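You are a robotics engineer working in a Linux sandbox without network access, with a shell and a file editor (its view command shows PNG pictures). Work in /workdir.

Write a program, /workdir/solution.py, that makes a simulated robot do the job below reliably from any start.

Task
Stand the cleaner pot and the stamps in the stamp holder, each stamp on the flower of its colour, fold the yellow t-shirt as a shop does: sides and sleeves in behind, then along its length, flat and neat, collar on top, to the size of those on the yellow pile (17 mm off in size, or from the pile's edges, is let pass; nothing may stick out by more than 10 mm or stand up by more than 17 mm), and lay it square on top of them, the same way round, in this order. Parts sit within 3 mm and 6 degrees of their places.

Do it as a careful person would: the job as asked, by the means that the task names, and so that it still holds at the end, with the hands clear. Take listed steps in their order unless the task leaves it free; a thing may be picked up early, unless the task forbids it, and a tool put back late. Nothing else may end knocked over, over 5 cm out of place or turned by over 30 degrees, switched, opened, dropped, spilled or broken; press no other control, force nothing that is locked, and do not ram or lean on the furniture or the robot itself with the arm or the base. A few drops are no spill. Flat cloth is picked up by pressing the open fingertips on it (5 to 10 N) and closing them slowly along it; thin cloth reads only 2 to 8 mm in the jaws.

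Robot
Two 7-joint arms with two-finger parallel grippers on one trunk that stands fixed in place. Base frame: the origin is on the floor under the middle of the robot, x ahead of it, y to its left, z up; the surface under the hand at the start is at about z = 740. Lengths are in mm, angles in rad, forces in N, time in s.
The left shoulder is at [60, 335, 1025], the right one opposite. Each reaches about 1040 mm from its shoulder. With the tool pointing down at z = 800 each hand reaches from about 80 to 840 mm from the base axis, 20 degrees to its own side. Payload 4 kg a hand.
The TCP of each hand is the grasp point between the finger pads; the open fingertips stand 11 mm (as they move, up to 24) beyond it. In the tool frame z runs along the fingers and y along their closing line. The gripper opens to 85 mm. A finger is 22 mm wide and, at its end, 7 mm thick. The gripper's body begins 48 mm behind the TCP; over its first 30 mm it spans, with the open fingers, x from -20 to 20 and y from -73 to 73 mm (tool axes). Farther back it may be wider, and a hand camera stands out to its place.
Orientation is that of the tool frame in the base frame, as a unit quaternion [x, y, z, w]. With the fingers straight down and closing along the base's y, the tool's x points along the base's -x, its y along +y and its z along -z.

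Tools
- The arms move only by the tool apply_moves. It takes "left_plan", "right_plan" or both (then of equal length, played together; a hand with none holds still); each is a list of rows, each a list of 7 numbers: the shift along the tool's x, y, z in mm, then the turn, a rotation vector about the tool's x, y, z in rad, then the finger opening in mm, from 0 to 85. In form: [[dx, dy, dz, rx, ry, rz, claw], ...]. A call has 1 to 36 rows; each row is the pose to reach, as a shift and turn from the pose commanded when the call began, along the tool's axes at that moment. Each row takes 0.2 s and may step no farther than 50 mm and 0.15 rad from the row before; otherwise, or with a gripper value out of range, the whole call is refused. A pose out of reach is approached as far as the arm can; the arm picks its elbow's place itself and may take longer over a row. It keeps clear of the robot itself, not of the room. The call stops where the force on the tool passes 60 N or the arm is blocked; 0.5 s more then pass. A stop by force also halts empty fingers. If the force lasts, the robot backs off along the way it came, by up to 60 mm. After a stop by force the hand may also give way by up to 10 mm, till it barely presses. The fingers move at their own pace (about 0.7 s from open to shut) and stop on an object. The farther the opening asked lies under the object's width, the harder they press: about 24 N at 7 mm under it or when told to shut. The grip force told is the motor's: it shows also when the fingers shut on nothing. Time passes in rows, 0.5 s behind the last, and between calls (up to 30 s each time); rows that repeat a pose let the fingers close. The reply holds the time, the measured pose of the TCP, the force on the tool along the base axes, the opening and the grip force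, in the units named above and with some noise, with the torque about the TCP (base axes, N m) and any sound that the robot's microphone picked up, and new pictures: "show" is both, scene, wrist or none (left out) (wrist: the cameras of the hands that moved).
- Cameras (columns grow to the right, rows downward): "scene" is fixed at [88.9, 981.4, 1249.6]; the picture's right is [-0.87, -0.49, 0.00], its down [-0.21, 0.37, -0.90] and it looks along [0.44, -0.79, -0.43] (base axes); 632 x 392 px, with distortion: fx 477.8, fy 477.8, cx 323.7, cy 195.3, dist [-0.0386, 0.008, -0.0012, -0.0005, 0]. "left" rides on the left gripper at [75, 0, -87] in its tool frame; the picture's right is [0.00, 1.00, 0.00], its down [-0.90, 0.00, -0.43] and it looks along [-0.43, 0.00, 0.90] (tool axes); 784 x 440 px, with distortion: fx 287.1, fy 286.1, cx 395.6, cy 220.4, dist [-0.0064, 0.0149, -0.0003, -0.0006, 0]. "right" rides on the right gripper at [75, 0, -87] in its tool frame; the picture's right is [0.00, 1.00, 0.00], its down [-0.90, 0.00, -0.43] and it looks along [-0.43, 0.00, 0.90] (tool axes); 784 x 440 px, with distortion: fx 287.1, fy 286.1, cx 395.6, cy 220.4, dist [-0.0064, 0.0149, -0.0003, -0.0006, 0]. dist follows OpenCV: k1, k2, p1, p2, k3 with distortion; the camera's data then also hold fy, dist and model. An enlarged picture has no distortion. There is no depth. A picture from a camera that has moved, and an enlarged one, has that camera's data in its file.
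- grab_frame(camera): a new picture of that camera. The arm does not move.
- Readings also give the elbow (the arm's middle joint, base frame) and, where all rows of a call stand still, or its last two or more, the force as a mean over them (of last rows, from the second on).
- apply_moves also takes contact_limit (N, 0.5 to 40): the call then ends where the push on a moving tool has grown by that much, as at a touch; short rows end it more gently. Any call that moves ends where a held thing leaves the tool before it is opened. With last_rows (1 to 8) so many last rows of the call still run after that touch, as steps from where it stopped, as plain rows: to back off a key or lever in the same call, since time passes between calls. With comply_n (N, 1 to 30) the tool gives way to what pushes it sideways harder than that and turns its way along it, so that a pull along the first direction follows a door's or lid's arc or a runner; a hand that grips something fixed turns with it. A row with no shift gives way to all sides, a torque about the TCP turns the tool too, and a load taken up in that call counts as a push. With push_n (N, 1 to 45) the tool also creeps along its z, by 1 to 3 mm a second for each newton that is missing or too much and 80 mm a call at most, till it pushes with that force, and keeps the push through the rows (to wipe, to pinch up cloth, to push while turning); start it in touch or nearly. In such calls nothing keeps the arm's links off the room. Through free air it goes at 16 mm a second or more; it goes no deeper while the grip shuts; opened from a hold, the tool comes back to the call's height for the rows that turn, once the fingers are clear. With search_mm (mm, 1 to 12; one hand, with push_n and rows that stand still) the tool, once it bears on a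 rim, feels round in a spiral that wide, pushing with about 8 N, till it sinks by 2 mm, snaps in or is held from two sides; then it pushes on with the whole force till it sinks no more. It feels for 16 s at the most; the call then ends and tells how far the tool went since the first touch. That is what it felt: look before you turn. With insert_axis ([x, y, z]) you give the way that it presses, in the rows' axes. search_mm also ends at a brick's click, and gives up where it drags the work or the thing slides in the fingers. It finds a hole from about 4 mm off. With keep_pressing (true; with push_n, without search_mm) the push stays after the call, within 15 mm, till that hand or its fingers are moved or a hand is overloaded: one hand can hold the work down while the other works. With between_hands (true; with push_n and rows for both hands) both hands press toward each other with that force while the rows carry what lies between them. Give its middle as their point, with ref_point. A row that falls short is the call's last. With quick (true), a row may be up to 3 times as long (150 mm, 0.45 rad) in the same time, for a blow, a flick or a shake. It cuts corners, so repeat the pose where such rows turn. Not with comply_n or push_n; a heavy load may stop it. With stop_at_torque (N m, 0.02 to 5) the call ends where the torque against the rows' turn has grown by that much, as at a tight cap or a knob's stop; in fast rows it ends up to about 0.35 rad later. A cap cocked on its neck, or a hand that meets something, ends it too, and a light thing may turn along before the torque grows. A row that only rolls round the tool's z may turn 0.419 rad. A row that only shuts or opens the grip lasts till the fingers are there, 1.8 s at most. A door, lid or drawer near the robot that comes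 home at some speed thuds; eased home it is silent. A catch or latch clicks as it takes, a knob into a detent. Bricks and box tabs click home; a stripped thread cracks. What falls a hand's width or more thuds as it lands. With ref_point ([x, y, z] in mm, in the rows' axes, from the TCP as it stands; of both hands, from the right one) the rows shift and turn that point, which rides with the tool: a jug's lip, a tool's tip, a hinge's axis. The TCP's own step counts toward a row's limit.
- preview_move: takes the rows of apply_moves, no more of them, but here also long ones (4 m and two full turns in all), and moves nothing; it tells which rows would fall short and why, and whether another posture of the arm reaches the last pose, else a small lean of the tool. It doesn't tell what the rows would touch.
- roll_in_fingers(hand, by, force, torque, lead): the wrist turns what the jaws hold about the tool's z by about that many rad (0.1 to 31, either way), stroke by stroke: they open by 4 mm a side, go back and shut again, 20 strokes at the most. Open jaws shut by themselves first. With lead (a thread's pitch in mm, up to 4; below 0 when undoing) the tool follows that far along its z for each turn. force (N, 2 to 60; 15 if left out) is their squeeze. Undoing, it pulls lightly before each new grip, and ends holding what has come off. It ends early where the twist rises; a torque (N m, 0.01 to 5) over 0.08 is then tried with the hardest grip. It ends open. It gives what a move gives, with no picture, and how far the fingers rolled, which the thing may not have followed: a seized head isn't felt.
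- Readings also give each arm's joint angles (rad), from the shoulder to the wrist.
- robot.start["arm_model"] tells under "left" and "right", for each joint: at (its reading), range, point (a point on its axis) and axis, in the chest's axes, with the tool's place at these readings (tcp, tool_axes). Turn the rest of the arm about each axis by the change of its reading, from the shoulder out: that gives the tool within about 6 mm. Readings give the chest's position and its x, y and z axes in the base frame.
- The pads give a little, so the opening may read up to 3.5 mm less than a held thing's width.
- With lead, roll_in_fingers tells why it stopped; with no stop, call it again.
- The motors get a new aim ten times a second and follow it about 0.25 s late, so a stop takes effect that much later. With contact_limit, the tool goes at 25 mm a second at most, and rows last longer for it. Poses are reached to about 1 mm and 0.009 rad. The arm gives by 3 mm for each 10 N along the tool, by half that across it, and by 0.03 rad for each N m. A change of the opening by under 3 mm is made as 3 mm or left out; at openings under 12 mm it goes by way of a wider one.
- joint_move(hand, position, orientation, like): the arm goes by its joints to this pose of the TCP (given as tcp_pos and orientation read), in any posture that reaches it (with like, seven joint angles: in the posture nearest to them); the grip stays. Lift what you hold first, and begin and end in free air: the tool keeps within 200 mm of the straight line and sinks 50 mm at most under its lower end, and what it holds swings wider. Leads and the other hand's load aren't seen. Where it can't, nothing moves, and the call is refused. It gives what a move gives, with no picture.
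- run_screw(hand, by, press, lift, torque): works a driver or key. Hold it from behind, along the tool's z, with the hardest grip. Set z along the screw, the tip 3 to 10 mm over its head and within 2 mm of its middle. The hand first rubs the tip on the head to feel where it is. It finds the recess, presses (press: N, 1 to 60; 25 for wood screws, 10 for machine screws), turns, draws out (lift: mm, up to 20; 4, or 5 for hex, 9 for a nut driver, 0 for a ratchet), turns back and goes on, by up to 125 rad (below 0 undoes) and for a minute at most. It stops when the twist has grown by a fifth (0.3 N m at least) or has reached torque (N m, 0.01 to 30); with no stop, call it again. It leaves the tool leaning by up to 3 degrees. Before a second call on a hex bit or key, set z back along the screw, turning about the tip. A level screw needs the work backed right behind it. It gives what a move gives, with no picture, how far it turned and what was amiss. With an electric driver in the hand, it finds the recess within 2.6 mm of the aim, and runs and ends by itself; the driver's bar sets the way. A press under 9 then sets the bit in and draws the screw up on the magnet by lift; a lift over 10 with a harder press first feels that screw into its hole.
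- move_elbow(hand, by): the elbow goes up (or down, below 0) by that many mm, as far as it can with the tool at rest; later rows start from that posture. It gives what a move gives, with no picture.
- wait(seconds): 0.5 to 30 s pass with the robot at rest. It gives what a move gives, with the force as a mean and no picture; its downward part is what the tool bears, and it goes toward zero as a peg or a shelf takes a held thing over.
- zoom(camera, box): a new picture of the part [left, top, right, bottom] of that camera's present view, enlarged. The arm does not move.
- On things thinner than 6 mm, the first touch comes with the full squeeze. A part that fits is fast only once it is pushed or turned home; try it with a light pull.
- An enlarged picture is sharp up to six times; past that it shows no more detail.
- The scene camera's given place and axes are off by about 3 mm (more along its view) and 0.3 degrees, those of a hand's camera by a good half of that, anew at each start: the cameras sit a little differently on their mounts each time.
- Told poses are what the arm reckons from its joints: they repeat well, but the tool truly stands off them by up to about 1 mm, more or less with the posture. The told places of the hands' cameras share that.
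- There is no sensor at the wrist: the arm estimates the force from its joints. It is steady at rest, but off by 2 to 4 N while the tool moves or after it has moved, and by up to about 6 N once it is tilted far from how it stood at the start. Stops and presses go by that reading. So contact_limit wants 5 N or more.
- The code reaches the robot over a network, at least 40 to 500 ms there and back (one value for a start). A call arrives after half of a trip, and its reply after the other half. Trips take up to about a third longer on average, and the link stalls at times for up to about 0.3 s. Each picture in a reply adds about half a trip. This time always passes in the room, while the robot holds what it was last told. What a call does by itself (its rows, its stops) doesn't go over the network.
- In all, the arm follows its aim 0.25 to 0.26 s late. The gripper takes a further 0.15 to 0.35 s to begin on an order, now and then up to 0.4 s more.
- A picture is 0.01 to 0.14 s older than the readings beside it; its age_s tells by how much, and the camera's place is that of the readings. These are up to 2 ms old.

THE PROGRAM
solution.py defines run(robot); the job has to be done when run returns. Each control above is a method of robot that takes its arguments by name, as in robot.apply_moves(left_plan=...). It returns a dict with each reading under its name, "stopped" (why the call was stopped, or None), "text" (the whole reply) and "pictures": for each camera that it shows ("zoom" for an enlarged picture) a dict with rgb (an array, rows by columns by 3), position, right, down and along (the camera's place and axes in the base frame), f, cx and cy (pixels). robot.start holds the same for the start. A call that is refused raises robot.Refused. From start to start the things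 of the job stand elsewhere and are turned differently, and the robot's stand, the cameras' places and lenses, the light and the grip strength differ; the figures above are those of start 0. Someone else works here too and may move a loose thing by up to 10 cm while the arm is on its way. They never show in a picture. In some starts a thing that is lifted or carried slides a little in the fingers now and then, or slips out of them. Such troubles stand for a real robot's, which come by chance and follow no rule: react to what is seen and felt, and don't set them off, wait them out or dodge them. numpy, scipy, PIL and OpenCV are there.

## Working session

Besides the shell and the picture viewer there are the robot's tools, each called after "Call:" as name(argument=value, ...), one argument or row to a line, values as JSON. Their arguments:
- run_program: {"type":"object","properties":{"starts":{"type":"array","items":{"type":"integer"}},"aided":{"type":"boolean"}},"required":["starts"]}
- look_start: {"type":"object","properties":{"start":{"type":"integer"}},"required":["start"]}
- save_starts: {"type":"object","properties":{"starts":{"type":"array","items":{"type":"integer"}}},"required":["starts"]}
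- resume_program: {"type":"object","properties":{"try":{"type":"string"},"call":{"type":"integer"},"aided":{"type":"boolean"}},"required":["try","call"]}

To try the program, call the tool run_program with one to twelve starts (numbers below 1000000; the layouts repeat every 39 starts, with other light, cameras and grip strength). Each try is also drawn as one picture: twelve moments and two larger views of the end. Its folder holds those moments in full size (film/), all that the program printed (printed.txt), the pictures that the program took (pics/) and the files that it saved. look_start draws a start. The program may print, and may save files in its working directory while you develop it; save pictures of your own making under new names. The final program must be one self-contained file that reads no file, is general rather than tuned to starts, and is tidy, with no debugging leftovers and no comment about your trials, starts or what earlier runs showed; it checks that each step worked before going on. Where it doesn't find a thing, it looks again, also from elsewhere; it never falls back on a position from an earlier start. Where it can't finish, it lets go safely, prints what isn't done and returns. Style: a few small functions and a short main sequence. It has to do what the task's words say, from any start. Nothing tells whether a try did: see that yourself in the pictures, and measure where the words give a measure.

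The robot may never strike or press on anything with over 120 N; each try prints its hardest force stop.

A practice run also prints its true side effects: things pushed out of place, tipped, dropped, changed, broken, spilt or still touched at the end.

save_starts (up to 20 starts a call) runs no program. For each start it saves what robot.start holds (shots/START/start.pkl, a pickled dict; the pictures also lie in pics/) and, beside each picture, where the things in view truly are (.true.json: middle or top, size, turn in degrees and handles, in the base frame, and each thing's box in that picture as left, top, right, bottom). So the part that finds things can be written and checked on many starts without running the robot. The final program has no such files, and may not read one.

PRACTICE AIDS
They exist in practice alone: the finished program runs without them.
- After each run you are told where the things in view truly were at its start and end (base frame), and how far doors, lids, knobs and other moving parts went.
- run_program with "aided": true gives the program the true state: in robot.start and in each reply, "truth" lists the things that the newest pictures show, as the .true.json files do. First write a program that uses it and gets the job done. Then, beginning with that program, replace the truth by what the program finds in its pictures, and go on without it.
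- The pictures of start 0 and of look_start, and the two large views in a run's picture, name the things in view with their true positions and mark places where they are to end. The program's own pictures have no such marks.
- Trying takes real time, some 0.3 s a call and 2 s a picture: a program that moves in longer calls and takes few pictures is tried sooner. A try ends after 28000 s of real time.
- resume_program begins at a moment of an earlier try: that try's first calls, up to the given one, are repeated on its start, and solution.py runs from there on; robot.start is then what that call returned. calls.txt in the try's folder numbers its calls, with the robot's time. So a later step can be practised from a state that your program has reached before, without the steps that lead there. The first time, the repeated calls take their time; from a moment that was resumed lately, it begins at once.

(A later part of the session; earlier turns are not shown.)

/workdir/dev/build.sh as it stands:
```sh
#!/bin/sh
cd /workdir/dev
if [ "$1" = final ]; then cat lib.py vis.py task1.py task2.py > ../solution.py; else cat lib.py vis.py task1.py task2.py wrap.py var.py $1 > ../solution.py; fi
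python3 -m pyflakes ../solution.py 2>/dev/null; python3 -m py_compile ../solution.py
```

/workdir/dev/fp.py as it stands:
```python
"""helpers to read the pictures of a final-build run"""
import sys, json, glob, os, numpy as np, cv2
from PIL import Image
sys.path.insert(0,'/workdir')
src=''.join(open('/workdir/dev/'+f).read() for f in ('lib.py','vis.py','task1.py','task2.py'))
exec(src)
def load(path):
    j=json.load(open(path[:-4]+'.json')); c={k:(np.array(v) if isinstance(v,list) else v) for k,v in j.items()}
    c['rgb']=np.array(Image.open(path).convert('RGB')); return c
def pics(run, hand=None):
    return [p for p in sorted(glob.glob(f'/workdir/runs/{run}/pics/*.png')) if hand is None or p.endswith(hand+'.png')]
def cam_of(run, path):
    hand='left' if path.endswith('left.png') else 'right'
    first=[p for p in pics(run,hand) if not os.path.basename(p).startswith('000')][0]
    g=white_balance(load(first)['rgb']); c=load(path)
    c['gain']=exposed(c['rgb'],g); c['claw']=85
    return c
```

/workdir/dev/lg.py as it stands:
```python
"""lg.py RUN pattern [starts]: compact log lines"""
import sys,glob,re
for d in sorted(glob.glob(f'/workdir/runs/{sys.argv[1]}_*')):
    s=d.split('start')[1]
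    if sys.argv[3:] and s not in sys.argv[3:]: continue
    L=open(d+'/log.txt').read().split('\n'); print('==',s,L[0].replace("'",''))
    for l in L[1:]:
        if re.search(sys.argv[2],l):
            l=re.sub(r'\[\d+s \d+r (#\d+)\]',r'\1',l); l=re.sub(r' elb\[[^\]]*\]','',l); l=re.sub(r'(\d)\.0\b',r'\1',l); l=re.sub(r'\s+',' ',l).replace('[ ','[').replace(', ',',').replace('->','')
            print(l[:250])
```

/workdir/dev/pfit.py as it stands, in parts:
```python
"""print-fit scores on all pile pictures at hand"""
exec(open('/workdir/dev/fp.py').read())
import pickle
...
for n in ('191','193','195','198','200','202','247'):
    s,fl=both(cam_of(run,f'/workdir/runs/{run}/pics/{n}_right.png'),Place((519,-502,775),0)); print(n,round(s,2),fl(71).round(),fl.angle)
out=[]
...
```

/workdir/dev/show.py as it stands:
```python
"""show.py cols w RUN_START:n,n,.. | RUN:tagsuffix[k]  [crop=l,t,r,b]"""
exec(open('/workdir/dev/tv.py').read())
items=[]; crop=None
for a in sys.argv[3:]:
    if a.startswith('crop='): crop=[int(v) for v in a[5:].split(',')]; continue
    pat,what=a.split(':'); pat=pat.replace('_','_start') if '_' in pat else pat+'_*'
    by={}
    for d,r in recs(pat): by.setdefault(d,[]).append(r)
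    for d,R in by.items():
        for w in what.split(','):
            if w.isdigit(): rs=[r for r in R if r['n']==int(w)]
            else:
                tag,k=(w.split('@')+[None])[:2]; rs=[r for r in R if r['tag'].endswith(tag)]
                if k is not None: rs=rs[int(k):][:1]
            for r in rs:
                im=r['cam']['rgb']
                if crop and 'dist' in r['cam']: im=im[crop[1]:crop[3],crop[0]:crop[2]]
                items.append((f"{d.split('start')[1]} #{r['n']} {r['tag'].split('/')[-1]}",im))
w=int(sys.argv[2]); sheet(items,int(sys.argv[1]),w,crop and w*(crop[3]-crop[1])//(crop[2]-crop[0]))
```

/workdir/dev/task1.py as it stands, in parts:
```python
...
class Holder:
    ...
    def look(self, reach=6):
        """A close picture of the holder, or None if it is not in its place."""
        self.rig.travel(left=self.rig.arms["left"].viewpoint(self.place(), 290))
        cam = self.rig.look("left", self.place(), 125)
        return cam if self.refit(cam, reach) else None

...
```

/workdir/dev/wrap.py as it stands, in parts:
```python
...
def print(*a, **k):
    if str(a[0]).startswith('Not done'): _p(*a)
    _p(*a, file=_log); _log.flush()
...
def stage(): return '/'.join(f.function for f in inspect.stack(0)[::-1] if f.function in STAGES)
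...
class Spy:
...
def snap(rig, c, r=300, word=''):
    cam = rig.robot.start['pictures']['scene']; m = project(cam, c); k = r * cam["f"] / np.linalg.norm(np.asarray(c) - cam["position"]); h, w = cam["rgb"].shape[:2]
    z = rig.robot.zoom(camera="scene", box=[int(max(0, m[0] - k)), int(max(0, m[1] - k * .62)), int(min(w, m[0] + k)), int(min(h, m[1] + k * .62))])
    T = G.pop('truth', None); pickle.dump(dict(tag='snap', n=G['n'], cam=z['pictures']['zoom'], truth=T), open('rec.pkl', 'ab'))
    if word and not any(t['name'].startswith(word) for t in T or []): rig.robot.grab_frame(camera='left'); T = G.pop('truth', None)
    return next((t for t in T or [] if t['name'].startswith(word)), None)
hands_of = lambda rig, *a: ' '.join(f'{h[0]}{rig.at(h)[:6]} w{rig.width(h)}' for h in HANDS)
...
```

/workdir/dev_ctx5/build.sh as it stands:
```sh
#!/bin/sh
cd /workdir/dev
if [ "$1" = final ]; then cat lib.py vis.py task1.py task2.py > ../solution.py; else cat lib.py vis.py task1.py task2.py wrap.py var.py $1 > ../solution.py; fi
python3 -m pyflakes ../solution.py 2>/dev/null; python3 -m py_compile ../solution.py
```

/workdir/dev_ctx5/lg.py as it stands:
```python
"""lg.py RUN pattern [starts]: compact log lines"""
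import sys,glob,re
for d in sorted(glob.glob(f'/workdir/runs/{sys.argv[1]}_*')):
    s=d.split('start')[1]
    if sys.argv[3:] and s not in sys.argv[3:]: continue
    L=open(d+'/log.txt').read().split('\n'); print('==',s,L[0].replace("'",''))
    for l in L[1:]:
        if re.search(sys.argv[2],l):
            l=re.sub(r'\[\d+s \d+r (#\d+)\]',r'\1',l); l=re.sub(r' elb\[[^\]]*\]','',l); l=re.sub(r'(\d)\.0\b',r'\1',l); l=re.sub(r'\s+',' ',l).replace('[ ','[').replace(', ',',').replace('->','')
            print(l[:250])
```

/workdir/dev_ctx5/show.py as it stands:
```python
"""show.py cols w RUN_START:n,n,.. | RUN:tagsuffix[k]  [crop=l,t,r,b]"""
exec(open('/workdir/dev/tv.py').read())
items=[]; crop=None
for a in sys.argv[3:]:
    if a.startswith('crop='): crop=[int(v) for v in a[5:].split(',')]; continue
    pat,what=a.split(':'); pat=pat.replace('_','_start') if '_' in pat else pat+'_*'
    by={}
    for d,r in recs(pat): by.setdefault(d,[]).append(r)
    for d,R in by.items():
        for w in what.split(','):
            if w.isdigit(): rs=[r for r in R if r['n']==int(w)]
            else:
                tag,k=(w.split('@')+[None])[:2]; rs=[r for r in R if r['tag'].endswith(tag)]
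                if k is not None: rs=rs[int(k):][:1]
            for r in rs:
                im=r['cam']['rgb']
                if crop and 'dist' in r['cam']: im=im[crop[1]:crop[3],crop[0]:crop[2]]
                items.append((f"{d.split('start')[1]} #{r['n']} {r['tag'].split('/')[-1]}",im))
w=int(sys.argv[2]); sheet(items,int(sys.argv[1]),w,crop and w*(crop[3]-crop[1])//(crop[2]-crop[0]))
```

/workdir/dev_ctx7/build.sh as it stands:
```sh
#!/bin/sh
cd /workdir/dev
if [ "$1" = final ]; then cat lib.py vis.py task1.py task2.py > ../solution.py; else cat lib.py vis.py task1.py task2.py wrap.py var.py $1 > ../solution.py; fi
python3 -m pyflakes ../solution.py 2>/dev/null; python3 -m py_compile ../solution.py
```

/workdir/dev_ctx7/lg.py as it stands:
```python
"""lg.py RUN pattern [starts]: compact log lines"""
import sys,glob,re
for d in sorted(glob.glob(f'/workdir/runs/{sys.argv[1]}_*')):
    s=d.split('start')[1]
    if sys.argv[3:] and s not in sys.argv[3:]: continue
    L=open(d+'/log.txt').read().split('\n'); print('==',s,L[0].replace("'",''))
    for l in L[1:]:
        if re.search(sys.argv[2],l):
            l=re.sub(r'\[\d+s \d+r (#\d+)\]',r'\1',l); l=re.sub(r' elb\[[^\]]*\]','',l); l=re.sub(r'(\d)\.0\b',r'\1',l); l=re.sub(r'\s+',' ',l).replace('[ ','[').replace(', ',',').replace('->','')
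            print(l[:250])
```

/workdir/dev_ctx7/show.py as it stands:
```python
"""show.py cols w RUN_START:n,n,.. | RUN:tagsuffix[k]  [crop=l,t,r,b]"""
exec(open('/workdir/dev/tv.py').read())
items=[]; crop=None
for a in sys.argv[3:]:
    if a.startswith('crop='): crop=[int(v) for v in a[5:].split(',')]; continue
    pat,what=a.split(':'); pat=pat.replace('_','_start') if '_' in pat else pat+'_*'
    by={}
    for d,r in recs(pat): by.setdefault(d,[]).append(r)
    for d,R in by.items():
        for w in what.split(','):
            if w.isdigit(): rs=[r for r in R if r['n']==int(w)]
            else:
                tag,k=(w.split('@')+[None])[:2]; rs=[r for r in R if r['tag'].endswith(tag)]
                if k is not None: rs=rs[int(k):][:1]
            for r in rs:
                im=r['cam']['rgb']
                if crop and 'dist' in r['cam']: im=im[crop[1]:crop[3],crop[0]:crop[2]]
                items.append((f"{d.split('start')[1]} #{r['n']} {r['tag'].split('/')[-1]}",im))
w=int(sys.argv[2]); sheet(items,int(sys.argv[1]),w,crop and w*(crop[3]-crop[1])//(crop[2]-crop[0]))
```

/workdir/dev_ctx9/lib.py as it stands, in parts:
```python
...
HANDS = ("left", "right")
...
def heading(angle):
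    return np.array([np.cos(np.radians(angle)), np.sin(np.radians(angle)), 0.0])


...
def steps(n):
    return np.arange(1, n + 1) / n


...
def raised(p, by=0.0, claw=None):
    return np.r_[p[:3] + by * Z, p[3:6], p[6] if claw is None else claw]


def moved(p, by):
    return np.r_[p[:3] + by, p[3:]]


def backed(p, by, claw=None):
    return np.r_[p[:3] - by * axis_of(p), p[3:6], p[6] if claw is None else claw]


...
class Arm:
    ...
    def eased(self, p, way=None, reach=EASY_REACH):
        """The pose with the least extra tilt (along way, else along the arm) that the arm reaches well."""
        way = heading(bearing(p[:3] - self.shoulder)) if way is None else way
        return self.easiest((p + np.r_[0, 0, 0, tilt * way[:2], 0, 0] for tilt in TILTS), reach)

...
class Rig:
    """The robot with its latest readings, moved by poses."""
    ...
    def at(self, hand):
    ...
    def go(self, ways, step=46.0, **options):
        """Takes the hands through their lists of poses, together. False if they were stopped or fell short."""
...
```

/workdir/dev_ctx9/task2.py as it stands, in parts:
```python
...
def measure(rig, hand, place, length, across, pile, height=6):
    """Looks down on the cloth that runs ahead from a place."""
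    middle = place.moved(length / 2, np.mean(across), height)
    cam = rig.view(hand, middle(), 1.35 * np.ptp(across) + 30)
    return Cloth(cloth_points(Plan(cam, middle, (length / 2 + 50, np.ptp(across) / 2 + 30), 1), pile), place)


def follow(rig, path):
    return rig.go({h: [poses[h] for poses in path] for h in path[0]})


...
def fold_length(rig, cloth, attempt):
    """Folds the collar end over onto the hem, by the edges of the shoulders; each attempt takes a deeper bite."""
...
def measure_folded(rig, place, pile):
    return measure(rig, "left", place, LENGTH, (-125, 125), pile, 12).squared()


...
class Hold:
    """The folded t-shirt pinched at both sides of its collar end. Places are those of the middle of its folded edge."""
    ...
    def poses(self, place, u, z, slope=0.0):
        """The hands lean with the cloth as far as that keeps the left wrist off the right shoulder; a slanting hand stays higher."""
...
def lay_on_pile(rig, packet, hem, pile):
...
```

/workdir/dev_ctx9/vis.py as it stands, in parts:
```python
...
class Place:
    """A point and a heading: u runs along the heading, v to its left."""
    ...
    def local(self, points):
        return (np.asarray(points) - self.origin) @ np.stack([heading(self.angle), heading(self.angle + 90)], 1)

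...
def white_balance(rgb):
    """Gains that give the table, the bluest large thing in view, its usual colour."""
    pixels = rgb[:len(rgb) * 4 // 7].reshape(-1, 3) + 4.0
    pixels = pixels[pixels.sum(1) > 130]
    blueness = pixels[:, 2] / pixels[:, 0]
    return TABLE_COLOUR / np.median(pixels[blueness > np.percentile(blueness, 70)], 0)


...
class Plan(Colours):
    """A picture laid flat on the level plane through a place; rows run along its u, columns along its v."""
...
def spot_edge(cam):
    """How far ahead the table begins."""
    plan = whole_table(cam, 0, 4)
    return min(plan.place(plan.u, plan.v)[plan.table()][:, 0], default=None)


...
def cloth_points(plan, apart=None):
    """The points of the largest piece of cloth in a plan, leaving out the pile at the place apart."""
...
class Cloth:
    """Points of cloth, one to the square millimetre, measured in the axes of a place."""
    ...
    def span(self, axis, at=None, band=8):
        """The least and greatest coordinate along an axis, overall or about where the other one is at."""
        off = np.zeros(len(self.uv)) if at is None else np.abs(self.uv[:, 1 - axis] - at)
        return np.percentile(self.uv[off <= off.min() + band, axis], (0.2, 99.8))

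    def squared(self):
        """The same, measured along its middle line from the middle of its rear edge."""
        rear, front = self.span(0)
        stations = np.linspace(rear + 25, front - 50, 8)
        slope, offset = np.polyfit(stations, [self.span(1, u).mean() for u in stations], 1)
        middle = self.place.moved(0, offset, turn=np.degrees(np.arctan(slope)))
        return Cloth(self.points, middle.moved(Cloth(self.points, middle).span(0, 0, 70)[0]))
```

View /workdir/viz/s.png

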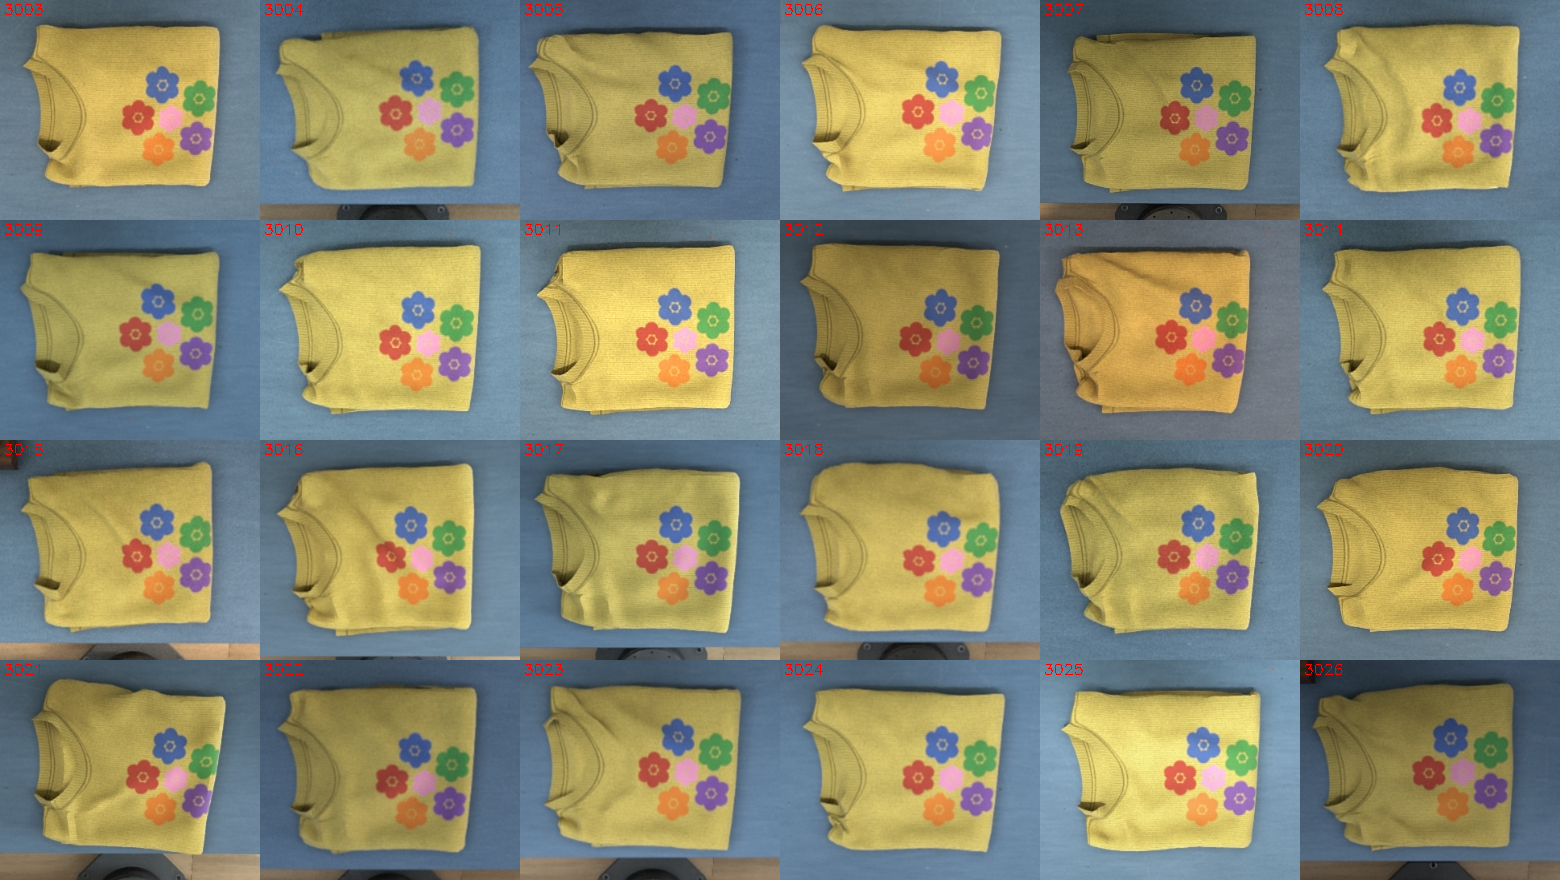

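```bash
cd /workdir && cat > dev/res6.py <<'E'

def run(robot):
    G['n'] = 0; robot = Spy(robot)
    for h in HANDS + ('scene',): robot.start['pictures'][h] = robot.grab_frame(camera=h)['pictures'][h]
    rig = Rig(robot); rig.gains['right'] = white_balance(robot.start['pictures']['right']['rgb']); rig.gains['left'] = white_balance(robot.start['pictures']['left']['rgb'])
    pile = Place((592, -319, 775), 15); strip = Place((STRIPX, 256, 740), -90)
    _play = Rig.play
    def play(rig, **k):
        r = _play(rig, **k)
        if 'stack' in stage() or 'fold_length' in stage():
            snap(rig, (rig.at('left')[:3] + rig.at('right')[:3]) / 2 - 30 * Z, 220)
            print('watch', G['n'], stage(), np.array(rig.read['left_ft_force']), np.array(rig.read['right_ft_force']), hands_of(rig))
        return r
    Rig.play = play
    globals()['pat'] = lambda *a: None
    try:
        cloth = measure(rig, "right", strip, 450, (-125, 125), pile).squared()
        fold_length(rig, cloth, 0)
        packet = measure_folded(rig, cloth.place.moved(190, turn=180), pile)
        lay_on_pile(rig, packet, packet.place.local(cloth.place())[0], pile)
    except Undone as e: print('Not done', e)
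STRIPX = 570
E
python3 - <<'E'
exec(open('/workdir/dev/fp.py').read())
run='042_start3021'
for n in ('201','203','205'):
    c=cam_of(run,f'/workdir/runs/{run}/pics/{n}_right.png'); print(n,spot_edge(c))
c=cam_of(run,f'/workdir/runs/{run}/pics/231_right.png')
p=Place((575,256,740),-90); pile=Place((592, -319, 775), 15)
cl=Cloth(cloth_points(Plan(c,p.moved(225,0,6),(275,155),1),pile),p).squared(); print(cl.place.origin,cl.place.angle,cl.span(0),cl.span(1))
print('edge in this picture',spot_edge(c))
E
```

```text
201 406.0
203 406.0
205 406.0
[530.50208915 258.4142254  740.        ] -90.7187974590727 [ -1.30767011 435.77210135] [-94.38701825  94.25976077]
edge in this picture 406.0
```

```bash
cd /workdir && sed -i 's/STRIPX = 570/STRIPX = 535/' dev/res6.py && sh dev/build.sh res6.py && echo ok
```

```text
ok
```

Call:
resume_program(
  try="042_start3021",
  call=196,
  aided=true,
)

```text
start 3021: the program ran to its end; ended at 434 s after 50 calls; force stops 0; side effects: none; picture: runs/043_start3021/film.png
truly, at the start (base frame, mm): red fabric stamp middle [503.0, 541.0, 764.0], turned -95.0 degrees; blue fabric stamp middle [629.0, 238.0, 764.0], turned 128.0 degrees; green fabric stamp middle [539.0, 335.0, 764.0], turned -84.0 degrees; purple fabric stamp middle [582.0, 519.0, 764.0], turned -68.0 degrees; pink fabric stamp middle [475.0, 227.0, 764.0], turned -52.0 degrees; orange fabric stamp middle [524.0, 400.0, 764.0], turned 150.0 degrees; cleaner pot middle [912.0, -284.0, 769.0], turned 169.0 degrees; yellow t-shirt middle [676.0, 1.0, 742.0], its own corners (two of the hem, then the upper outer ends) [[421.0, 129.0, 742.0], [473.0, -200.0, 742.0], [829.0, -231.0, 743.0], [750.0, 268.0, 743.0]], the middle of its top edge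 [876.0, 33.0, 742.0], 100% lying open; folded yellow t-shirt middle [591.0, -323.0, 771.0], turned -75.0 degrees; stamp holder middle [721.0, 400.0, 751.0], turned -90.0 degrees; folded yellow t-shirt middle [593.0, -326.0, 750.0], turned -78.0 degrees
truly, at the end (base frame, mm): red fabric stamp middle [654.0, 458.0, 777.0], turned -90.0 degrees; blue fabric stamp middle [654.0, 401.0, 777.0], turned 90.0 degrees; green fabric stamp middle [655.0, 343.0, 777.0], turned -90.0 degrees; purple fabric stamp middle [721.0, 458.0, 777.0], turned -90.0 degrees; pink fabric stamp middle [721.0, 401.0, 777.0], turned -90.0 degrees; orange fabric stamp middle [722.0, 342.0, 777.0], turned 91.0 degrees; cleaner pot middle [782.0, 401.0, 782.0], turned -63.0 degrees; yellow t-shirt middle [589.0, -326.0, 793.0], its own corners (two of the hem, then the upper outer ends) [[664.0, -255.0, 789.0], [682.0, -321.0, 791.0], [568.0, -324.0, 793.0], [639.0, -353.0, 795.0]], the middle of its top edge [696.0, -291.0, 783.0], 29% lying open; folded yellow t-shirt middle [591.0, -323.0, 771.0], turned -75.0 degrees; folded yellow t-shirt middle [593.0, -326.0, 750.0], turned -78.0 degrees; stamp holder middle [720.0, 400.0, 751.0], turned -90.0 degrees
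```

```bash
cd /workdir && python3 dev/lg.py 043 'watch|holds|measure|!!|swing' | cut -c1-250; python3 dev/show.py 4 390 043_3021:snap@2,snap@3,snap@4,snap@5,measure@1,measure@2,snap@8,snap@9,snap@10,snap@11,snap@13,lies_square
```

```text
== 3021 [331s 348r #5] measure  -> Cloth P(530.2,258.5,740,-90.7) area 81658 u -1..436 v 14:-96..92 108:-94..94 202:-96..94 297:-94..95 391:-93..93 ends -74:-1..421 0:3..427 74:-5..430 [771.0]
watch 7 fold_length [0.3 0. -1.1] [1.2 -1.2 -0.6] l[440.1 -151.6 822.7 10.1 -0.2 154.4] w39.6 r[599.5 -168.3 821.9 -0.2 3.9 179.5] w40.4
watch 9 fold_length [1.4 -0.1 0.5] [2. 0.7 -0.2] l[450.4 -152.5 758.1 9.5 -0.5 154.4] w39.6 r[599.2 -165.1 757.7 -0.1 3.9 179. ] w40.4
watch 11 fold_length [-1.8 -2.5 8.4] [0.5 -4.8 9.7] l[463.5 -138.3 744.5 10. -0.6 154.2] w4 r[601.9 -143.9 743.3 0.4 4.2 179.3] w4
#11 holds  True r aim[0.1 4. 179.3 40. ] got[2.1 20.1 0.3] w4 l aim[9.9 -0.3 154.3 40. ] got[10.1 13.6 1.5] w4
watch 13 fold_length [0.6 0.1 -1.7] [-0.6 -1.7 -0.9] l[462.7 -107.3 777.5 10.2 0.3 160. ] w4 r[600.2 -116.1 778.6 1.2 5.3 179.2] w2.9
#13 holds  True r aim[0.1 4. 179.3 40. ] got[0.4 47.9 35.6] w2.9 l aim[9.9 -0.3 154.3 40. ] got[9.4 44.6 34.5] w4
watch 15 fold_length [1. 0.7 0.5] [-1.1 -2.9 1.2] l[463.6 259.9 762.9 12.4 7.4 204.4] w3.6 r[610.2 259.3 764.3 9.4 15.5 179.3] w2.9
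watch 17 fold_length [0.3 -0.1 -1.6] [1. -0.9 -1. ] l[457.4 276.3 837.3 12.4 7.4 204.4] w23.7 r[605.8 271.6 836. 10.6 16.9 179.4] w23.7
swing fold_length True
#20 measure  Cloth P(514,70.8,740,83.5) area 37592 u -1..215 v 14:-97..96 53:-94..95 92:-95..96 131:-100..97 170:-95..97 ends -74:0..208 0:60..211 74:-2..203 [778]
#27 measure  Cloth P(494.4,-84.6,740,81.9) area 37082 u -1..219 v 14:-96..96 54:-94..93 94:-96..95 134:-99..97 174:-94..98 ends -74:4..212 0:60..214 74:-2..204 [776]
watch 32 lay_on_pile/stack/stack [0.9 -1. -0.4] [0. -1.1 -1.5] l[429.4 95. 820.9 11.7 -1.4 261.8] w64 r[603.2 68. 822.3 -8.3 5.1 262. ] w64
watch 34 lay_on_pile/stack/stack [-0.5 -0.5 -0.8] [0.6 0. 1.3] l[439.5 92.9 773.1 11.7 -1.7 262.1] w64 r[592.7 71.1 773.7 -11.5 2.3 262.3] w64
watch 36 lay_on_pile/stack/stack [5.9 -0.1 13.3] [-4.6 -0.2 12.9] l[455.3 89.5 745.1 13.4 -2.2 262.7] w8.1 r[582. 76. 744.3 -11.9 3. 262.1] w7.5
#36 holds  True l aim[11.9 -1.7 261.9 64. ] got[9.2 -2.7 1.1] w8.1 r aim[-11.7 2.7 261.9 64. ] got[-4.5 3.7 0.3] w7.5
watch 38 lay_on_pile/stack/stack/carry/carry [4.8 1.3 -2.2] [-4. 0.5 -1. ] l[431.3 -59. 981.4 19.4 37.4 261. ] w7.2 r[560.8 -78. 986.5 -8.5 41.1 262.1] w6.8
#38 holds  True l aim[11.9 -1.7 261.9 64. ] got[-14.8 -151.2 237.4] w7.2 r aim[-11.7 2.7 261.9 64. ] got[-25.8 -150.3 242.5] w6.8
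watch 40 lay_on_pile/stack/stack/carry/carry [1. -3.1 0.7] [-0.7 2.6 -2.3] l[449.6 -290.3 991.3 42. -2.5 196.4] w6.8 r[492.8 -413.5 994.8 34.4 25. 196.5] w6.4
watch 43 lay_on_pile/stack/stack/lay [1.7 -5.8 -0.2] [-0.6 2.4 0.2] l[625.3 -237.1 799.7 15.6 -10.6 196.3] w6.8 r[667.8 -362.9 796.8 7.4 17.1 196.3] w6.4
watch 45 lay_on_pile/stack/stack [1.3 -6.1 1.3] [-1.1 4.1 0. ] l[627.6 -236. 792.9 15.4 -10.1 196.7] w6.8 r[667.8 -362.3 793.1 7.6 16.6 196.4] w6.4
watch 47 lay_on_pile/stack/stack [0.3 -1.5 -0.9] [-0.7 -1.8 0.2] l[617.7 -212.9 863.1 15.4 -9.3 196.7] w30 r[669.4 -387.9 865.9 8.1 16.3 196.5] w30.4
```

View /workdir/viz/s.png

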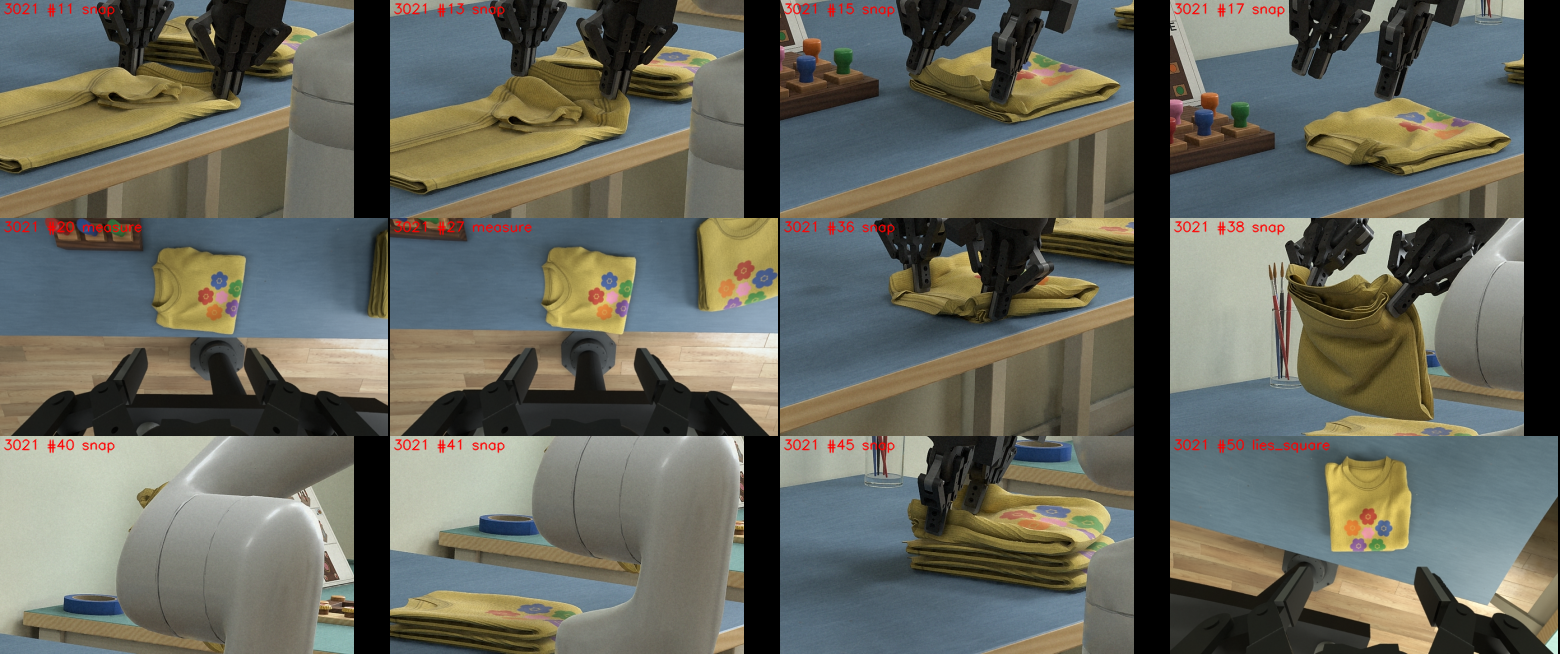

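```bash
cd /workdir && cat > dev/res7.py <<'E'

def run(robot):
    G['n'] = 0; robot = Spy(robot); print({k: v for k, v in robot.start.items() if k in ('text',)})
    for h in HANDS + ('scene',): robot.start['pictures'][h] = robot.grab_frame(camera=h)['pictures'][h]
    rig = Rig(robot); rig.gains['right'] = white_balance(robot.start['pictures']['right']['rgb']); rig.gains['left'] = white_balance(robot.start['pictures']['left']['rgb'])
    rig.claw = dict.fromkeys(HANDS, 0)
    pile = Place((592, -319, 775), 15); G['grips'] = {h: rig.at(h) for h in HANDS}
    def watch():
        snap(rig, (rig.at('left')[:3] + rig.at('right')[:3]) / 2 - 30 * Z, 150); rig.look('left')
        print('watch', G['n'], stage(), np.array(rig.read['left_ft_force']), np.array(rig.read['right_ft_force']), hands_of(rig))
    watch()
    source = Place((494.4, -84.6, 740), 81.9); self = Hold(rig, source, 28)
    rise = [self.poses(source, 15 + (self.hang - 10) * np.cos(t), 10 + (self.hang + 70) * np.sin(t), t) for t in steps(9) * np.pi / 2]
    for i in range(0, 9, 3): follow(rig, rise[i:i + 3]); watch()
E
sh dev/build.sh res7.py; python3 dev/lg.py 03[89] 'measure' | grep -v "^==" | awk '$5=="area" && $6<45000' | sed 's/.*P(\([^)]*\)).*/\1/' | awk -F, '{printf "%d ", $4}'; python3 dev/lg.py 040 'measure' | grep -v "^==" | awk '$5=="area" && $6<45000' | sed 's/.*P(\([^)]*\)).*/\1/' | awk -F, '{printf "%d ", $4}'
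```

```text
92 92 90 92 91 91 91 86 86 88 86 92 93 92 89 94 90 87 89 89 89 88 87 86 89 88 90 88 88 93 101 92 93 91 93 91 91 92 91 88 87 91 90 89 88 89 91 90 92 92 93 89 89 100 100 92 
```

Call:
resume_program(
  try="042_start3021",
  call=218,
  aided=true,
)

```text
start 3021: the program ran to its end; ended at 417 s after 14 calls; force stops 0; side effects: shirt is still touched; picture: runs/044_start3021/film.png
truly, at the start (base frame, mm): red fabric stamp middle [503.0, 541.0, 764.0], turned -95.0 degrees; blue fabric stamp middle [629.0, 238.0, 764.0], turned 128.0 degrees; green fabric stamp middle [539.0, 335.0, 764.0], turned -84.0 degrees; purple fabric stamp middle [582.0, 519.0, 764.0], turned -68.0 degrees; pink fabric stamp middle [475.0, 227.0, 764.0], turned -52.0 degrees; orange fabric stamp middle [524.0, 400.0, 764.0], turned 150.0 degrees; cleaner pot middle [912.0, -284.0, 769.0], turned 169.0 degrees; yellow t-shirt middle [676.0, 1.0, 742.0], its own corners (two of the hem, then the upper outer ends) [[421.0, 129.0, 742.0], [473.0, -200.0, 742.0], [829.0, -231.0, 743.0], [750.0, 268.0, 743.0]], the middle of its top edge [876.0, 33.0, 742.0], 100% lying open; folded yellow t-shirt middle [591.0, -323.0, 771.0], turned -75.0 degrees; stamp holder middle [721.0, 400.0, 751.0], turned -90.0 degrees; folded yellow t-shirt middle [593.0, -326.0, 750.0], turned -78.0 degrees
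truly, at the end (base frame, mm): red fabric stamp middle [654.0, 458.0, 777.0], turned -90.0 degrees; blue fabric stamp middle [654.0, 401.0, 777.0], turned 90.0 degrees; green fabric stamp middle [655.0, 343.0, 777.0], turned -90.0 degrees; purple fabric stamp middle [721.0, 458.0, 777.0], turned -90.0 degrees; pink fabric stamp middle [721.0, 401.0, 777.0], turned -90.0 degrees; orange fabric stamp middle [722.0, 342.0, 777.0], turned 91.0 degrees; cleaner pot middle [782.0, 401.0, 782.0], turned -63.0 degrees; yellow t-shirt middle [504.0, -99.0, 941.0], its own corners (two of the hem, then the upper outer ends) [[460.0, -40.0, 997.0], [535.0, -56.0, 1007.0], [484.0, -83.0, 924.0], [539.0, -86.0, 982.0]], the middle of its top edge [509.0, -30.0, 1020.0], 14% lying open; folded yellow t-shirt middle [591.0, -323.0, 771.0], turned -75.0 degrees; folded yellow t-shirt middle [593.0, -326.0, 750.0], turned -78.0 degrees
```

```bash
cd /workdir && head -c 900 runs/044_start3021/log.txt; echo; python3 dev/lg.py 044 'watch' | cut -c1-250; python3 dev/show.py 4 390 044_3021:4,7,10,13,5,8,11,14
```

```text
{'text': "time: 410.5\nleft_tcp_pos: [452.3, 92.5, 768.6]\nleft_orientation: [0.738, 0.664, 0.078, 0.089]\nleft_ft_force: [7.6, 0.1, 14.4]\nleft_mean force: [2.4, 0.46, 11.26]\nleft_wrist_torque: [-0.15, -0.09, 0.07]\nleft_width: 8.8\nleft_finger_force: 18.8\nleft_joint angles: [0.901, 0.695, 0.403, 2.049, -0.571, 0.265, -1.536]\nleft_elbow: [232.9, 121.0, 1346.0]\nright_tcp_pos: [591.3, 81.3, 768.3]\nright_orientation: [0.738, 0.665, -0.054, -0.1]\nright_ft_force: [-5.5, 1.1, 13.6]\nright_mean force: [-1.47, -0.65, 11.28]\nright_wrist_torque: [-0.26, 0.41, -0.15]\nright_width: 7.5\nright_finger_force: 20.6\nright_joint angles: [0.454, 1.361, -0.665, 0.468, 0.457, 1.518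, 0.747]\nright_elbow: [431.9, -156.0, 1116.0]\nleft joints allow a turn about the tool's z of: [6.283, -2.094]\nright joints allow a turn about the tool's z of: [4.014, -2.443]\nchest position: [-0.4, -0.1, 1024.8]\nchest
== 3021 {text: "time: 410.5\nleft_tcp_pos: [452.3, 92.5, 768.6]\nleft_orientation: [0.738, 0.664, 0.078, 0.089]\nleft_ft_force: [7.6, 0.1, 14.4]\nleft_mean force: [2.4, 0.46, 11.26]\nleft_wrist_torque: [-0.15, -0.09, 0.07]\nleft_width: 8.8\nleft_fing
watch 5 [7.6 0.1 14.4] [-5.5 1.1 13.6] l[457.9 91.8 745.3 13.5 -1.6 264. ] w8.8 r[586.2 83.1 744.9 -12.3 4.4 264. ] w7.5
watch 8 [7. 2.1 -0.6] [-4.8 -0.1 -1.4] l[451.2 80.7 863.1 16.5 23.7 261.5] w7.5 r[582.8 67.2 866.8 -10.1 27.4 261.9] w7.2
watch 11 [6.3 2.3 -1.5] [-4.4 0.7 -1.9] l[445.9 20. 961.4 18.8 33.9 261.8] w7.5 r[577.8 5.2 969. -8.8 37.7 262.3] w7.2
watch 14 [7.2 2.8 -1.8] [-6.4 -0.2 -0.5] l[433.6 -60.2 993.3 20.3 37.1 261.7] w7.5 r[565.6 -80.1 1001.9 -8.3 41.8 261.6] w7.2
```

View /workdir/viz/s.png

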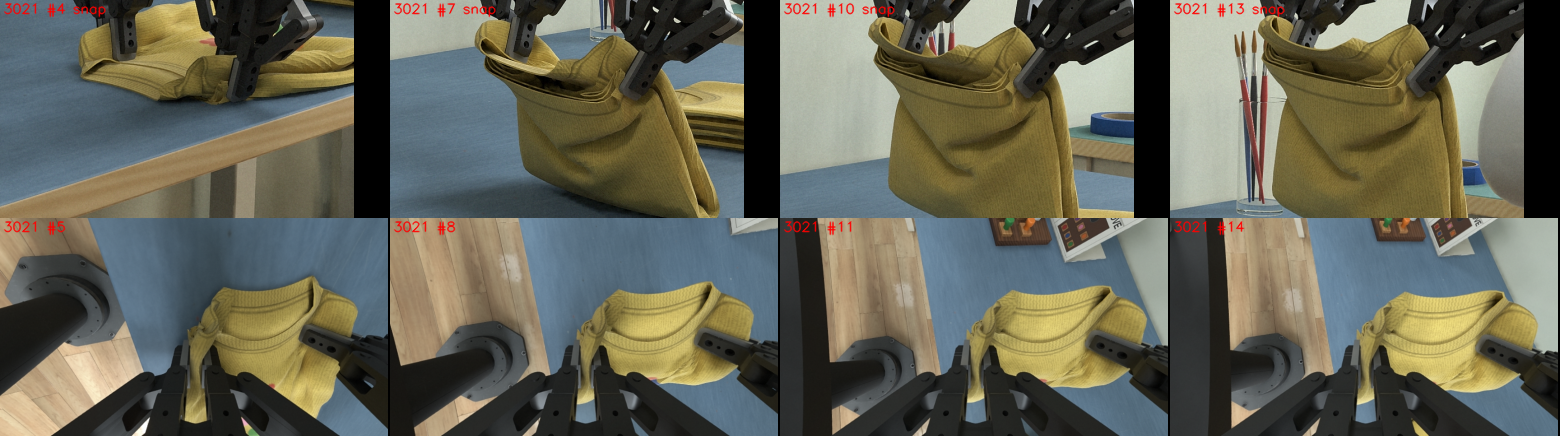

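```bash
cd /workdir && cat > dev/res8.py <<'E'

def run(robot):
    G['n'] = 0; robot = Spy(robot); print(robot.start['text'].replace('\n', ' | ')[:1500])
    for h in HANDS + ('scene',): robot.start['pictures'][h] = robot.grab_frame(camera=h)['pictures'][h]
    rig = Rig(robot); rig.gains['right'] = white_balance(robot.start['pictures']['right']['rgb']); rig.gains['left'] = white_balance(robot.start['pictures']['left']['rgb'])
    snap(rig, np.array([620, -310, 820.]), 180); rig.look('left'); rig.look('right')
    print('watch', hands_of(rig))
E
sh dev/build.sh res8.py; for s in 3016 3022 3023; do python3 - <<E
L=[l.split() for l in open('/workdir/runs/042_start$s/calls.txt') if l[0].isdigit()]
i=[k for k,l in enumerate(L) if l[3]=='grab_frame'][-2]
print($s,[round(float(L[k+1][1])-float(L[k][1]),1) for k in range(i,i+12)])
E
done; python3 - <<E
L=[l.split() for l in open('/workdir/runs/042_start3021/calls.txt') if l[0].isdigit()]
i=[k for k,l in enumerate(L) if l[3]=='grab_frame'][-2]
print(3021,[round(float(L[k+1][1])-float(L[k][1]),1) for k in range(i,i+12)])
E
```

```text
3016 [5.6, 1.5, 12.6, 3.1, 6.9, 5.0, 1.4, 3.8, 5.1, 3.8, 1.3, 2.1]
3022 [5.0, 1.2, 6.7, 2.0, 3.0, 6.1, 4.6, 0.9, 3.2, 5.1, 3.3, 1.1]
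3023 [5.0, 1.2, 9.1, 2.8, 5.3, 4.7, 0.8, 3.8, 5.0, 3.5, 1.1, 1.7]
3021 [4.9, 2.0, 14.1, 2.8, 4.8, 4.6, 0.8, 3.3, 5.3, 3.6, 1.2, 1.7]
```

Call:
resume_program(
  try="042_start3021",
  call=223,
  aided=true,
)

```text
start 3021: the program ran to its end; ended at 428 s after 6 calls; force stops 0; side effects: shirt is still touched; picture: runs/045_start3021/film.png
truly, at the start (base frame, mm): red fabric stamp middle [503.0, 541.0, 764.0], turned -95.0 degrees; blue fabric stamp middle [629.0, 238.0, 764.0], turned 128.0 degrees; green fabric stamp middle [539.0, 335.0, 764.0], turned -84.0 degrees; purple fabric stamp middle [582.0, 519.0, 764.0], turned -68.0 degrees; pink fabric stamp middle [475.0, 227.0, 764.0], turned -52.0 degrees; orange fabric stamp middle [524.0, 400.0, 764.0], turned 150.0 degrees; cleaner pot middle [912.0, -284.0, 769.0], turned 169.0 degrees; yellow t-shirt middle [676.0, 1.0, 742.0], its own corners (two of the hem, then the upper outer ends) [[421.0, 129.0, 742.0], [473.0, -200.0, 742.0], [829.0, -231.0, 743.0], [750.0, 268.0, 743.0]], the middle of its top edge [876.0, 33.0, 742.0], 100% lying open; folded yellow t-shirt middle [591.0, -323.0, 771.0], turned -75.0 degrees; stamp holder middle [721.0, 400.0, 751.0], turned -90.0 degrees; folded yellow t-shirt middle [593.0, -326.0, 750.0], turned -78.0 degrees
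truly, at the end (base frame, mm): red fabric stamp middle [654.0, 458.0, 777.0], turned -90.0 degrees; blue fabric stamp middle [654.0, 401.0, 777.0], turned 90.0 degrees; green fabric stamp middle [655.0, 343.0, 777.0], turned -90.0 degrees; purple fabric stamp middle [721.0, 458.0, 777.0], turned -90.0 degrees; pink fabric stamp middle [721.0, 401.0, 777.0], turned -90.0 degrees; orange fabric stamp middle [722.0, 342.0, 777.0], turned 91.0 degrees; cleaner pot middle [782.0, 401.0, 782.0], turned -63.0 degrees; yellow t-shirt middle [586.0, -325.0, 801.0], its own corners (two of the hem, then the upper outer ends) [[662.0, -260.0, 790.0], [675.0, -330.0, 792.0], [579.0, -306.0, 787.0], [640.0, -348.0, 796.0]], the middle of its top edge [695.0, -301.0, 819.0], 26% lying open; folded yellow t-shirt middle [591.0, -323.0, 771.0], turned -75.0 degrees; folded yellow t-shirt middle [593.0, -326.0, 750.0], turned -78.0 degrees
```

```bash
cd /workdir && head -c 1700 runs/045_start3021/log.txt; echo; python3 dev/show.py 3 520 045_3021:4,5,6
```

```text
time: 426.8 | left_tcp_pos: [615.8, -215.6, 887.2] | left_orientation: [0.979, 0.125, 0.118, 0.105] | left_ft_force: [1.8, -6.3, -1.0] | left_wrist_torque: [0.02, 0.24, 0.01] | left_width: 30.8 | left_finger_force: 2.3 | left_joint angles: [0.892, 1.089, 0.347, 0.621, -0.278, 1.145, -0.953] | left_elbow: [299.2, 42.8, 1217.9] | right_tcp_pos: [664.7, -397.5, 887.5] | right_orientation: [0.979, 0.124, 0.088, -0.134] | right_ft_force: [-0.6, 3.2, -1.0] | right_wrist_torque: [0.31, 0.06, -0.09] | right_width: 30.4 | right_finger_force: 2.3 | right_joint angles: [-0.51, 0.853, -0.49, 1.216, 0.063, 1.045, 0.412] | right_elbow: [332.1, -489.2, 1303.0] | left joints allow a turn about the tool's z of: [4.189, -2.269] | right joints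 allow a turn about the tool's z of: [4.014, -3.142] | chest position: [0.1, -0.0, 1024.8] | chest axes: [[1.0, 0.0, -0.0001], [0.0, 1.0, 0.0001], [0.0001, -0.0001, 1.0]]
watch l[ 622.  -219.8  864.4   15.   -10.3  194.6] w30.8 r[ 668.  -390.7  864.7    8.1   16.6  194.4] w30.4
```

View /workdir/viz/s.png

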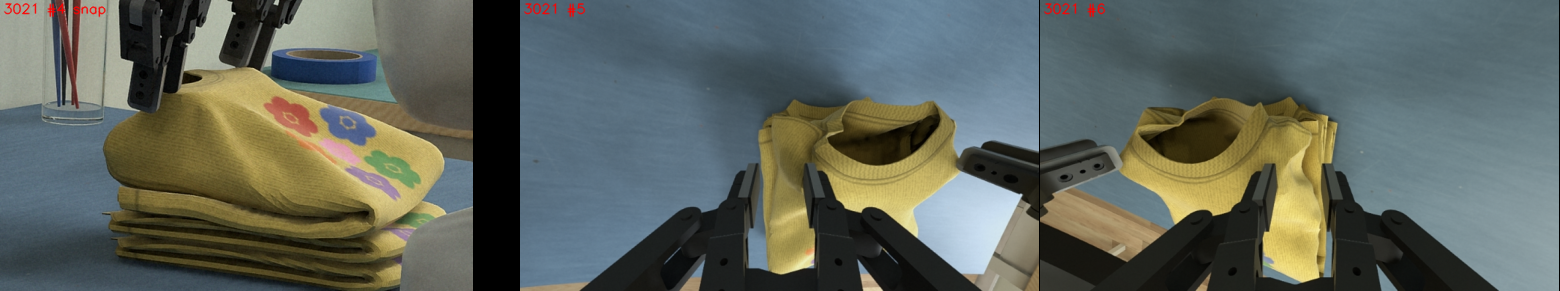

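```bash
cd /workdir && cat > dev/res9.py <<'E'

def run(robot):
    G['n'] = 0; robot = Spy(robot)
    for h in HANDS + ('scene',): robot.start['pictures'][h] = robot.grab_frame(camera=h)['pictures'][h]
    rig = Rig(robot); rig.gains['right'] = white_balance(robot.start['pictures']['right']['rgb']); rig.gains['left'] = white_balance(robot.start['pictures']['left']['rgb'])
    rig.claw = dict.fromkeys(HANDS, 0)
    def watch():
        snap(rig, np.array([645, -305, 815.]), 130); rig.look('left', (rig.at('left')[:3] * 2 + rig.at('right')[:3]) / 3, 95)
        print('watch', G['n'], np.array(rig.read['left_ft_force']), np.array(rig.read['right_ft_force']), hands_of(rig))
    watch(); hands = HANDS
    wipe = {h: 14 * rig.arms[h].side * heading(15 + 90) for h in hands}
    at = {h: raised(rig.at(h), claw=30) for h in hands}
    off = {h: rig.arms[h].eased(moved(p, wipe[h] if wipe else 0)) for h, p in at.items()}
    W = {h: [at[h], backed((at[h] + p) / 2, 1), backed(p, 6), backed(p, 25), rig.arms[h].eased(raised(backed(p, 25), 50))] for h, p in off.items()}
    for a, b in ((0, 1), (1, 3), (3, 4), (4, 5)): rig.go({h: w[a:b] for h, w in W.items()}); watch()
    rig.go({h: moved(rig.at(h), -1.5 * wipe[h]) for h in hands}); watch()
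E
sh dev/build.sh res9.py
```

```text
(no output)
```

Call:
resume_program(
  try="042_start3021",
  call=222,
  aided=true,
)

```text
start 3021: the program ran to its end; ended at 433 s after 20 calls; force stops 0; side effects: none; picture: runs/046_start3021/film.png
truly, at the start (base frame, mm): red fabric stamp middle [503.0, 541.0, 764.0], turned -95.0 degrees; blue fabric stamp middle [629.0, 238.0, 764.0], turned 128.0 degrees; green fabric stamp middle [539.0, 335.0, 764.0], turned -84.0 degrees; purple fabric stamp middle [582.0, 519.0, 764.0], turned -68.0 degrees; pink fabric stamp middle [475.0, 227.0, 764.0], turned -52.0 degrees; orange fabric stamp middle [524.0, 400.0, 764.0], turned 150.0 degrees; cleaner pot middle [912.0, -284.0, 769.0], turned 169.0 degrees; yellow t-shirt middle [676.0, 1.0, 742.0], its own corners (two of the hem, then the upper outer ends) [[421.0, 129.0, 742.0], [473.0, -200.0, 742.0], [829.0, -231.0, 743.0], [750.0, 268.0, 743.0]], the middle of its top edge [876.0, 33.0, 742.0], 100% lying open; folded yellow t-shirt middle [591.0, -323.0, 771.0], turned -75.0 degrees; stamp holder middle [721.0, 400.0, 751.0], turned -90.0 degrees; folded yellow t-shirt middle [593.0, -326.0, 750.0], turned -78.0 degrees
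truly, at the end (base frame, mm): red fabric stamp middle [654.0, 458.0, 777.0], turned -90.0 degrees; blue fabric stamp middle [654.0, 401.0, 777.0], turned 90.0 degrees; green fabric stamp middle [655.0, 343.0, 777.0], turned -90.0 degrees; purple fabric stamp middle [721.0, 458.0, 777.0], turned -90.0 degrees; pink fabric stamp middle [721.0, 401.0, 777.0], turned -90.0 degrees; orange fabric stamp middle [722.0, 342.0, 777.0], turned 91.0 degrees; cleaner pot middle [782.0, 401.0, 782.0], turned -63.0 degrees; yellow t-shirt middle [586.0, -328.0, 793.0], its own corners (two of the hem, then the upper outer ends) [[661.0, -260.0, 789.0], [676.0, -331.0, 791.0], [579.0, -306.0, 787.0], [639.0, -348.0, 795.0]], the middle of its top edge [701.0, -296.0, 783.0], 29% lying open; folded yellow t-shirt middle [591.0, -323.0, 771.0], turned -75.0 degrees; folded yellow t-shirt middle [593.0, -326.0, 750.0], turned -78.0 degrees
```

```bash
cd /workdir && python3 dev/lg.py 046 'watch' | cut -c1-200; head -1 runs/046*/log.txt | cut -c1-200; python3 dev/show.py 4 390 046_3021:4,5,7,8,10,11,13,14,16,17,19,20
```

```text
== 3021 watch 5 [ 1.8 -7.8  1.9] [-1.7  6.4  2.7] l[ 631.9 -240.4  793.7   15.1  -10.6  194.3] w7.5 r[ 668.  -368.6  793.1    8.2   16.8  194.6] w6.8
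watch 8 [0.1 -0.8 -0.3] [0.9 -0.3 1.3] l[632.3 -244.1 794.8 15.3 -11.2 194.5] w30.4 r[667.2 -365.8 795. 8.1 17.2 194.7] w29.6
watch 11 [2.6 -4.9 -0.9] [0. 2.7 -1. ] l[626.8 -218.9 796.2 14.9 -10.1 194.1] w30.8 r[671.9 -388.6 794.7 8.2 16.2 194.4] w30.4
watch 14 [-0.1 -0.3 -0.7] [0.7 -1.5 -1.2] l[622.4 -219.4 815.6 14.9 -9.8 194.7] w30.4 r[668.7 -393.1 817.6 8.3 16.1 194. ] w29.6
watch 17 [0.3 -0.4 -1.6] [0.8 -1.8 -0.4] l[621.7 -222.8 868.2 15.1 -10.7 194.1] w30.4 r[667.4 -389. 866.6 8.2 17. 194.9] w29.6
watch 20 [0.1 -1.1 -1. ] [-1. -2.2 0.4] l[627.8 -242.6 868. 15.1 -10.5 194.2] w30.4 r[662.2 -369.3 867. 8.4 16.9 194.9] w29.6
watch 5 [ 1.8 -7.8  1.9] [-1.7  6.4  2.7] l[ 631.9 -240.4  793.7   15.1  -10.6  194.3] w7.5 r[ 668.  -368.6  793.1    8.2   16.8  194.6] w6.8
```

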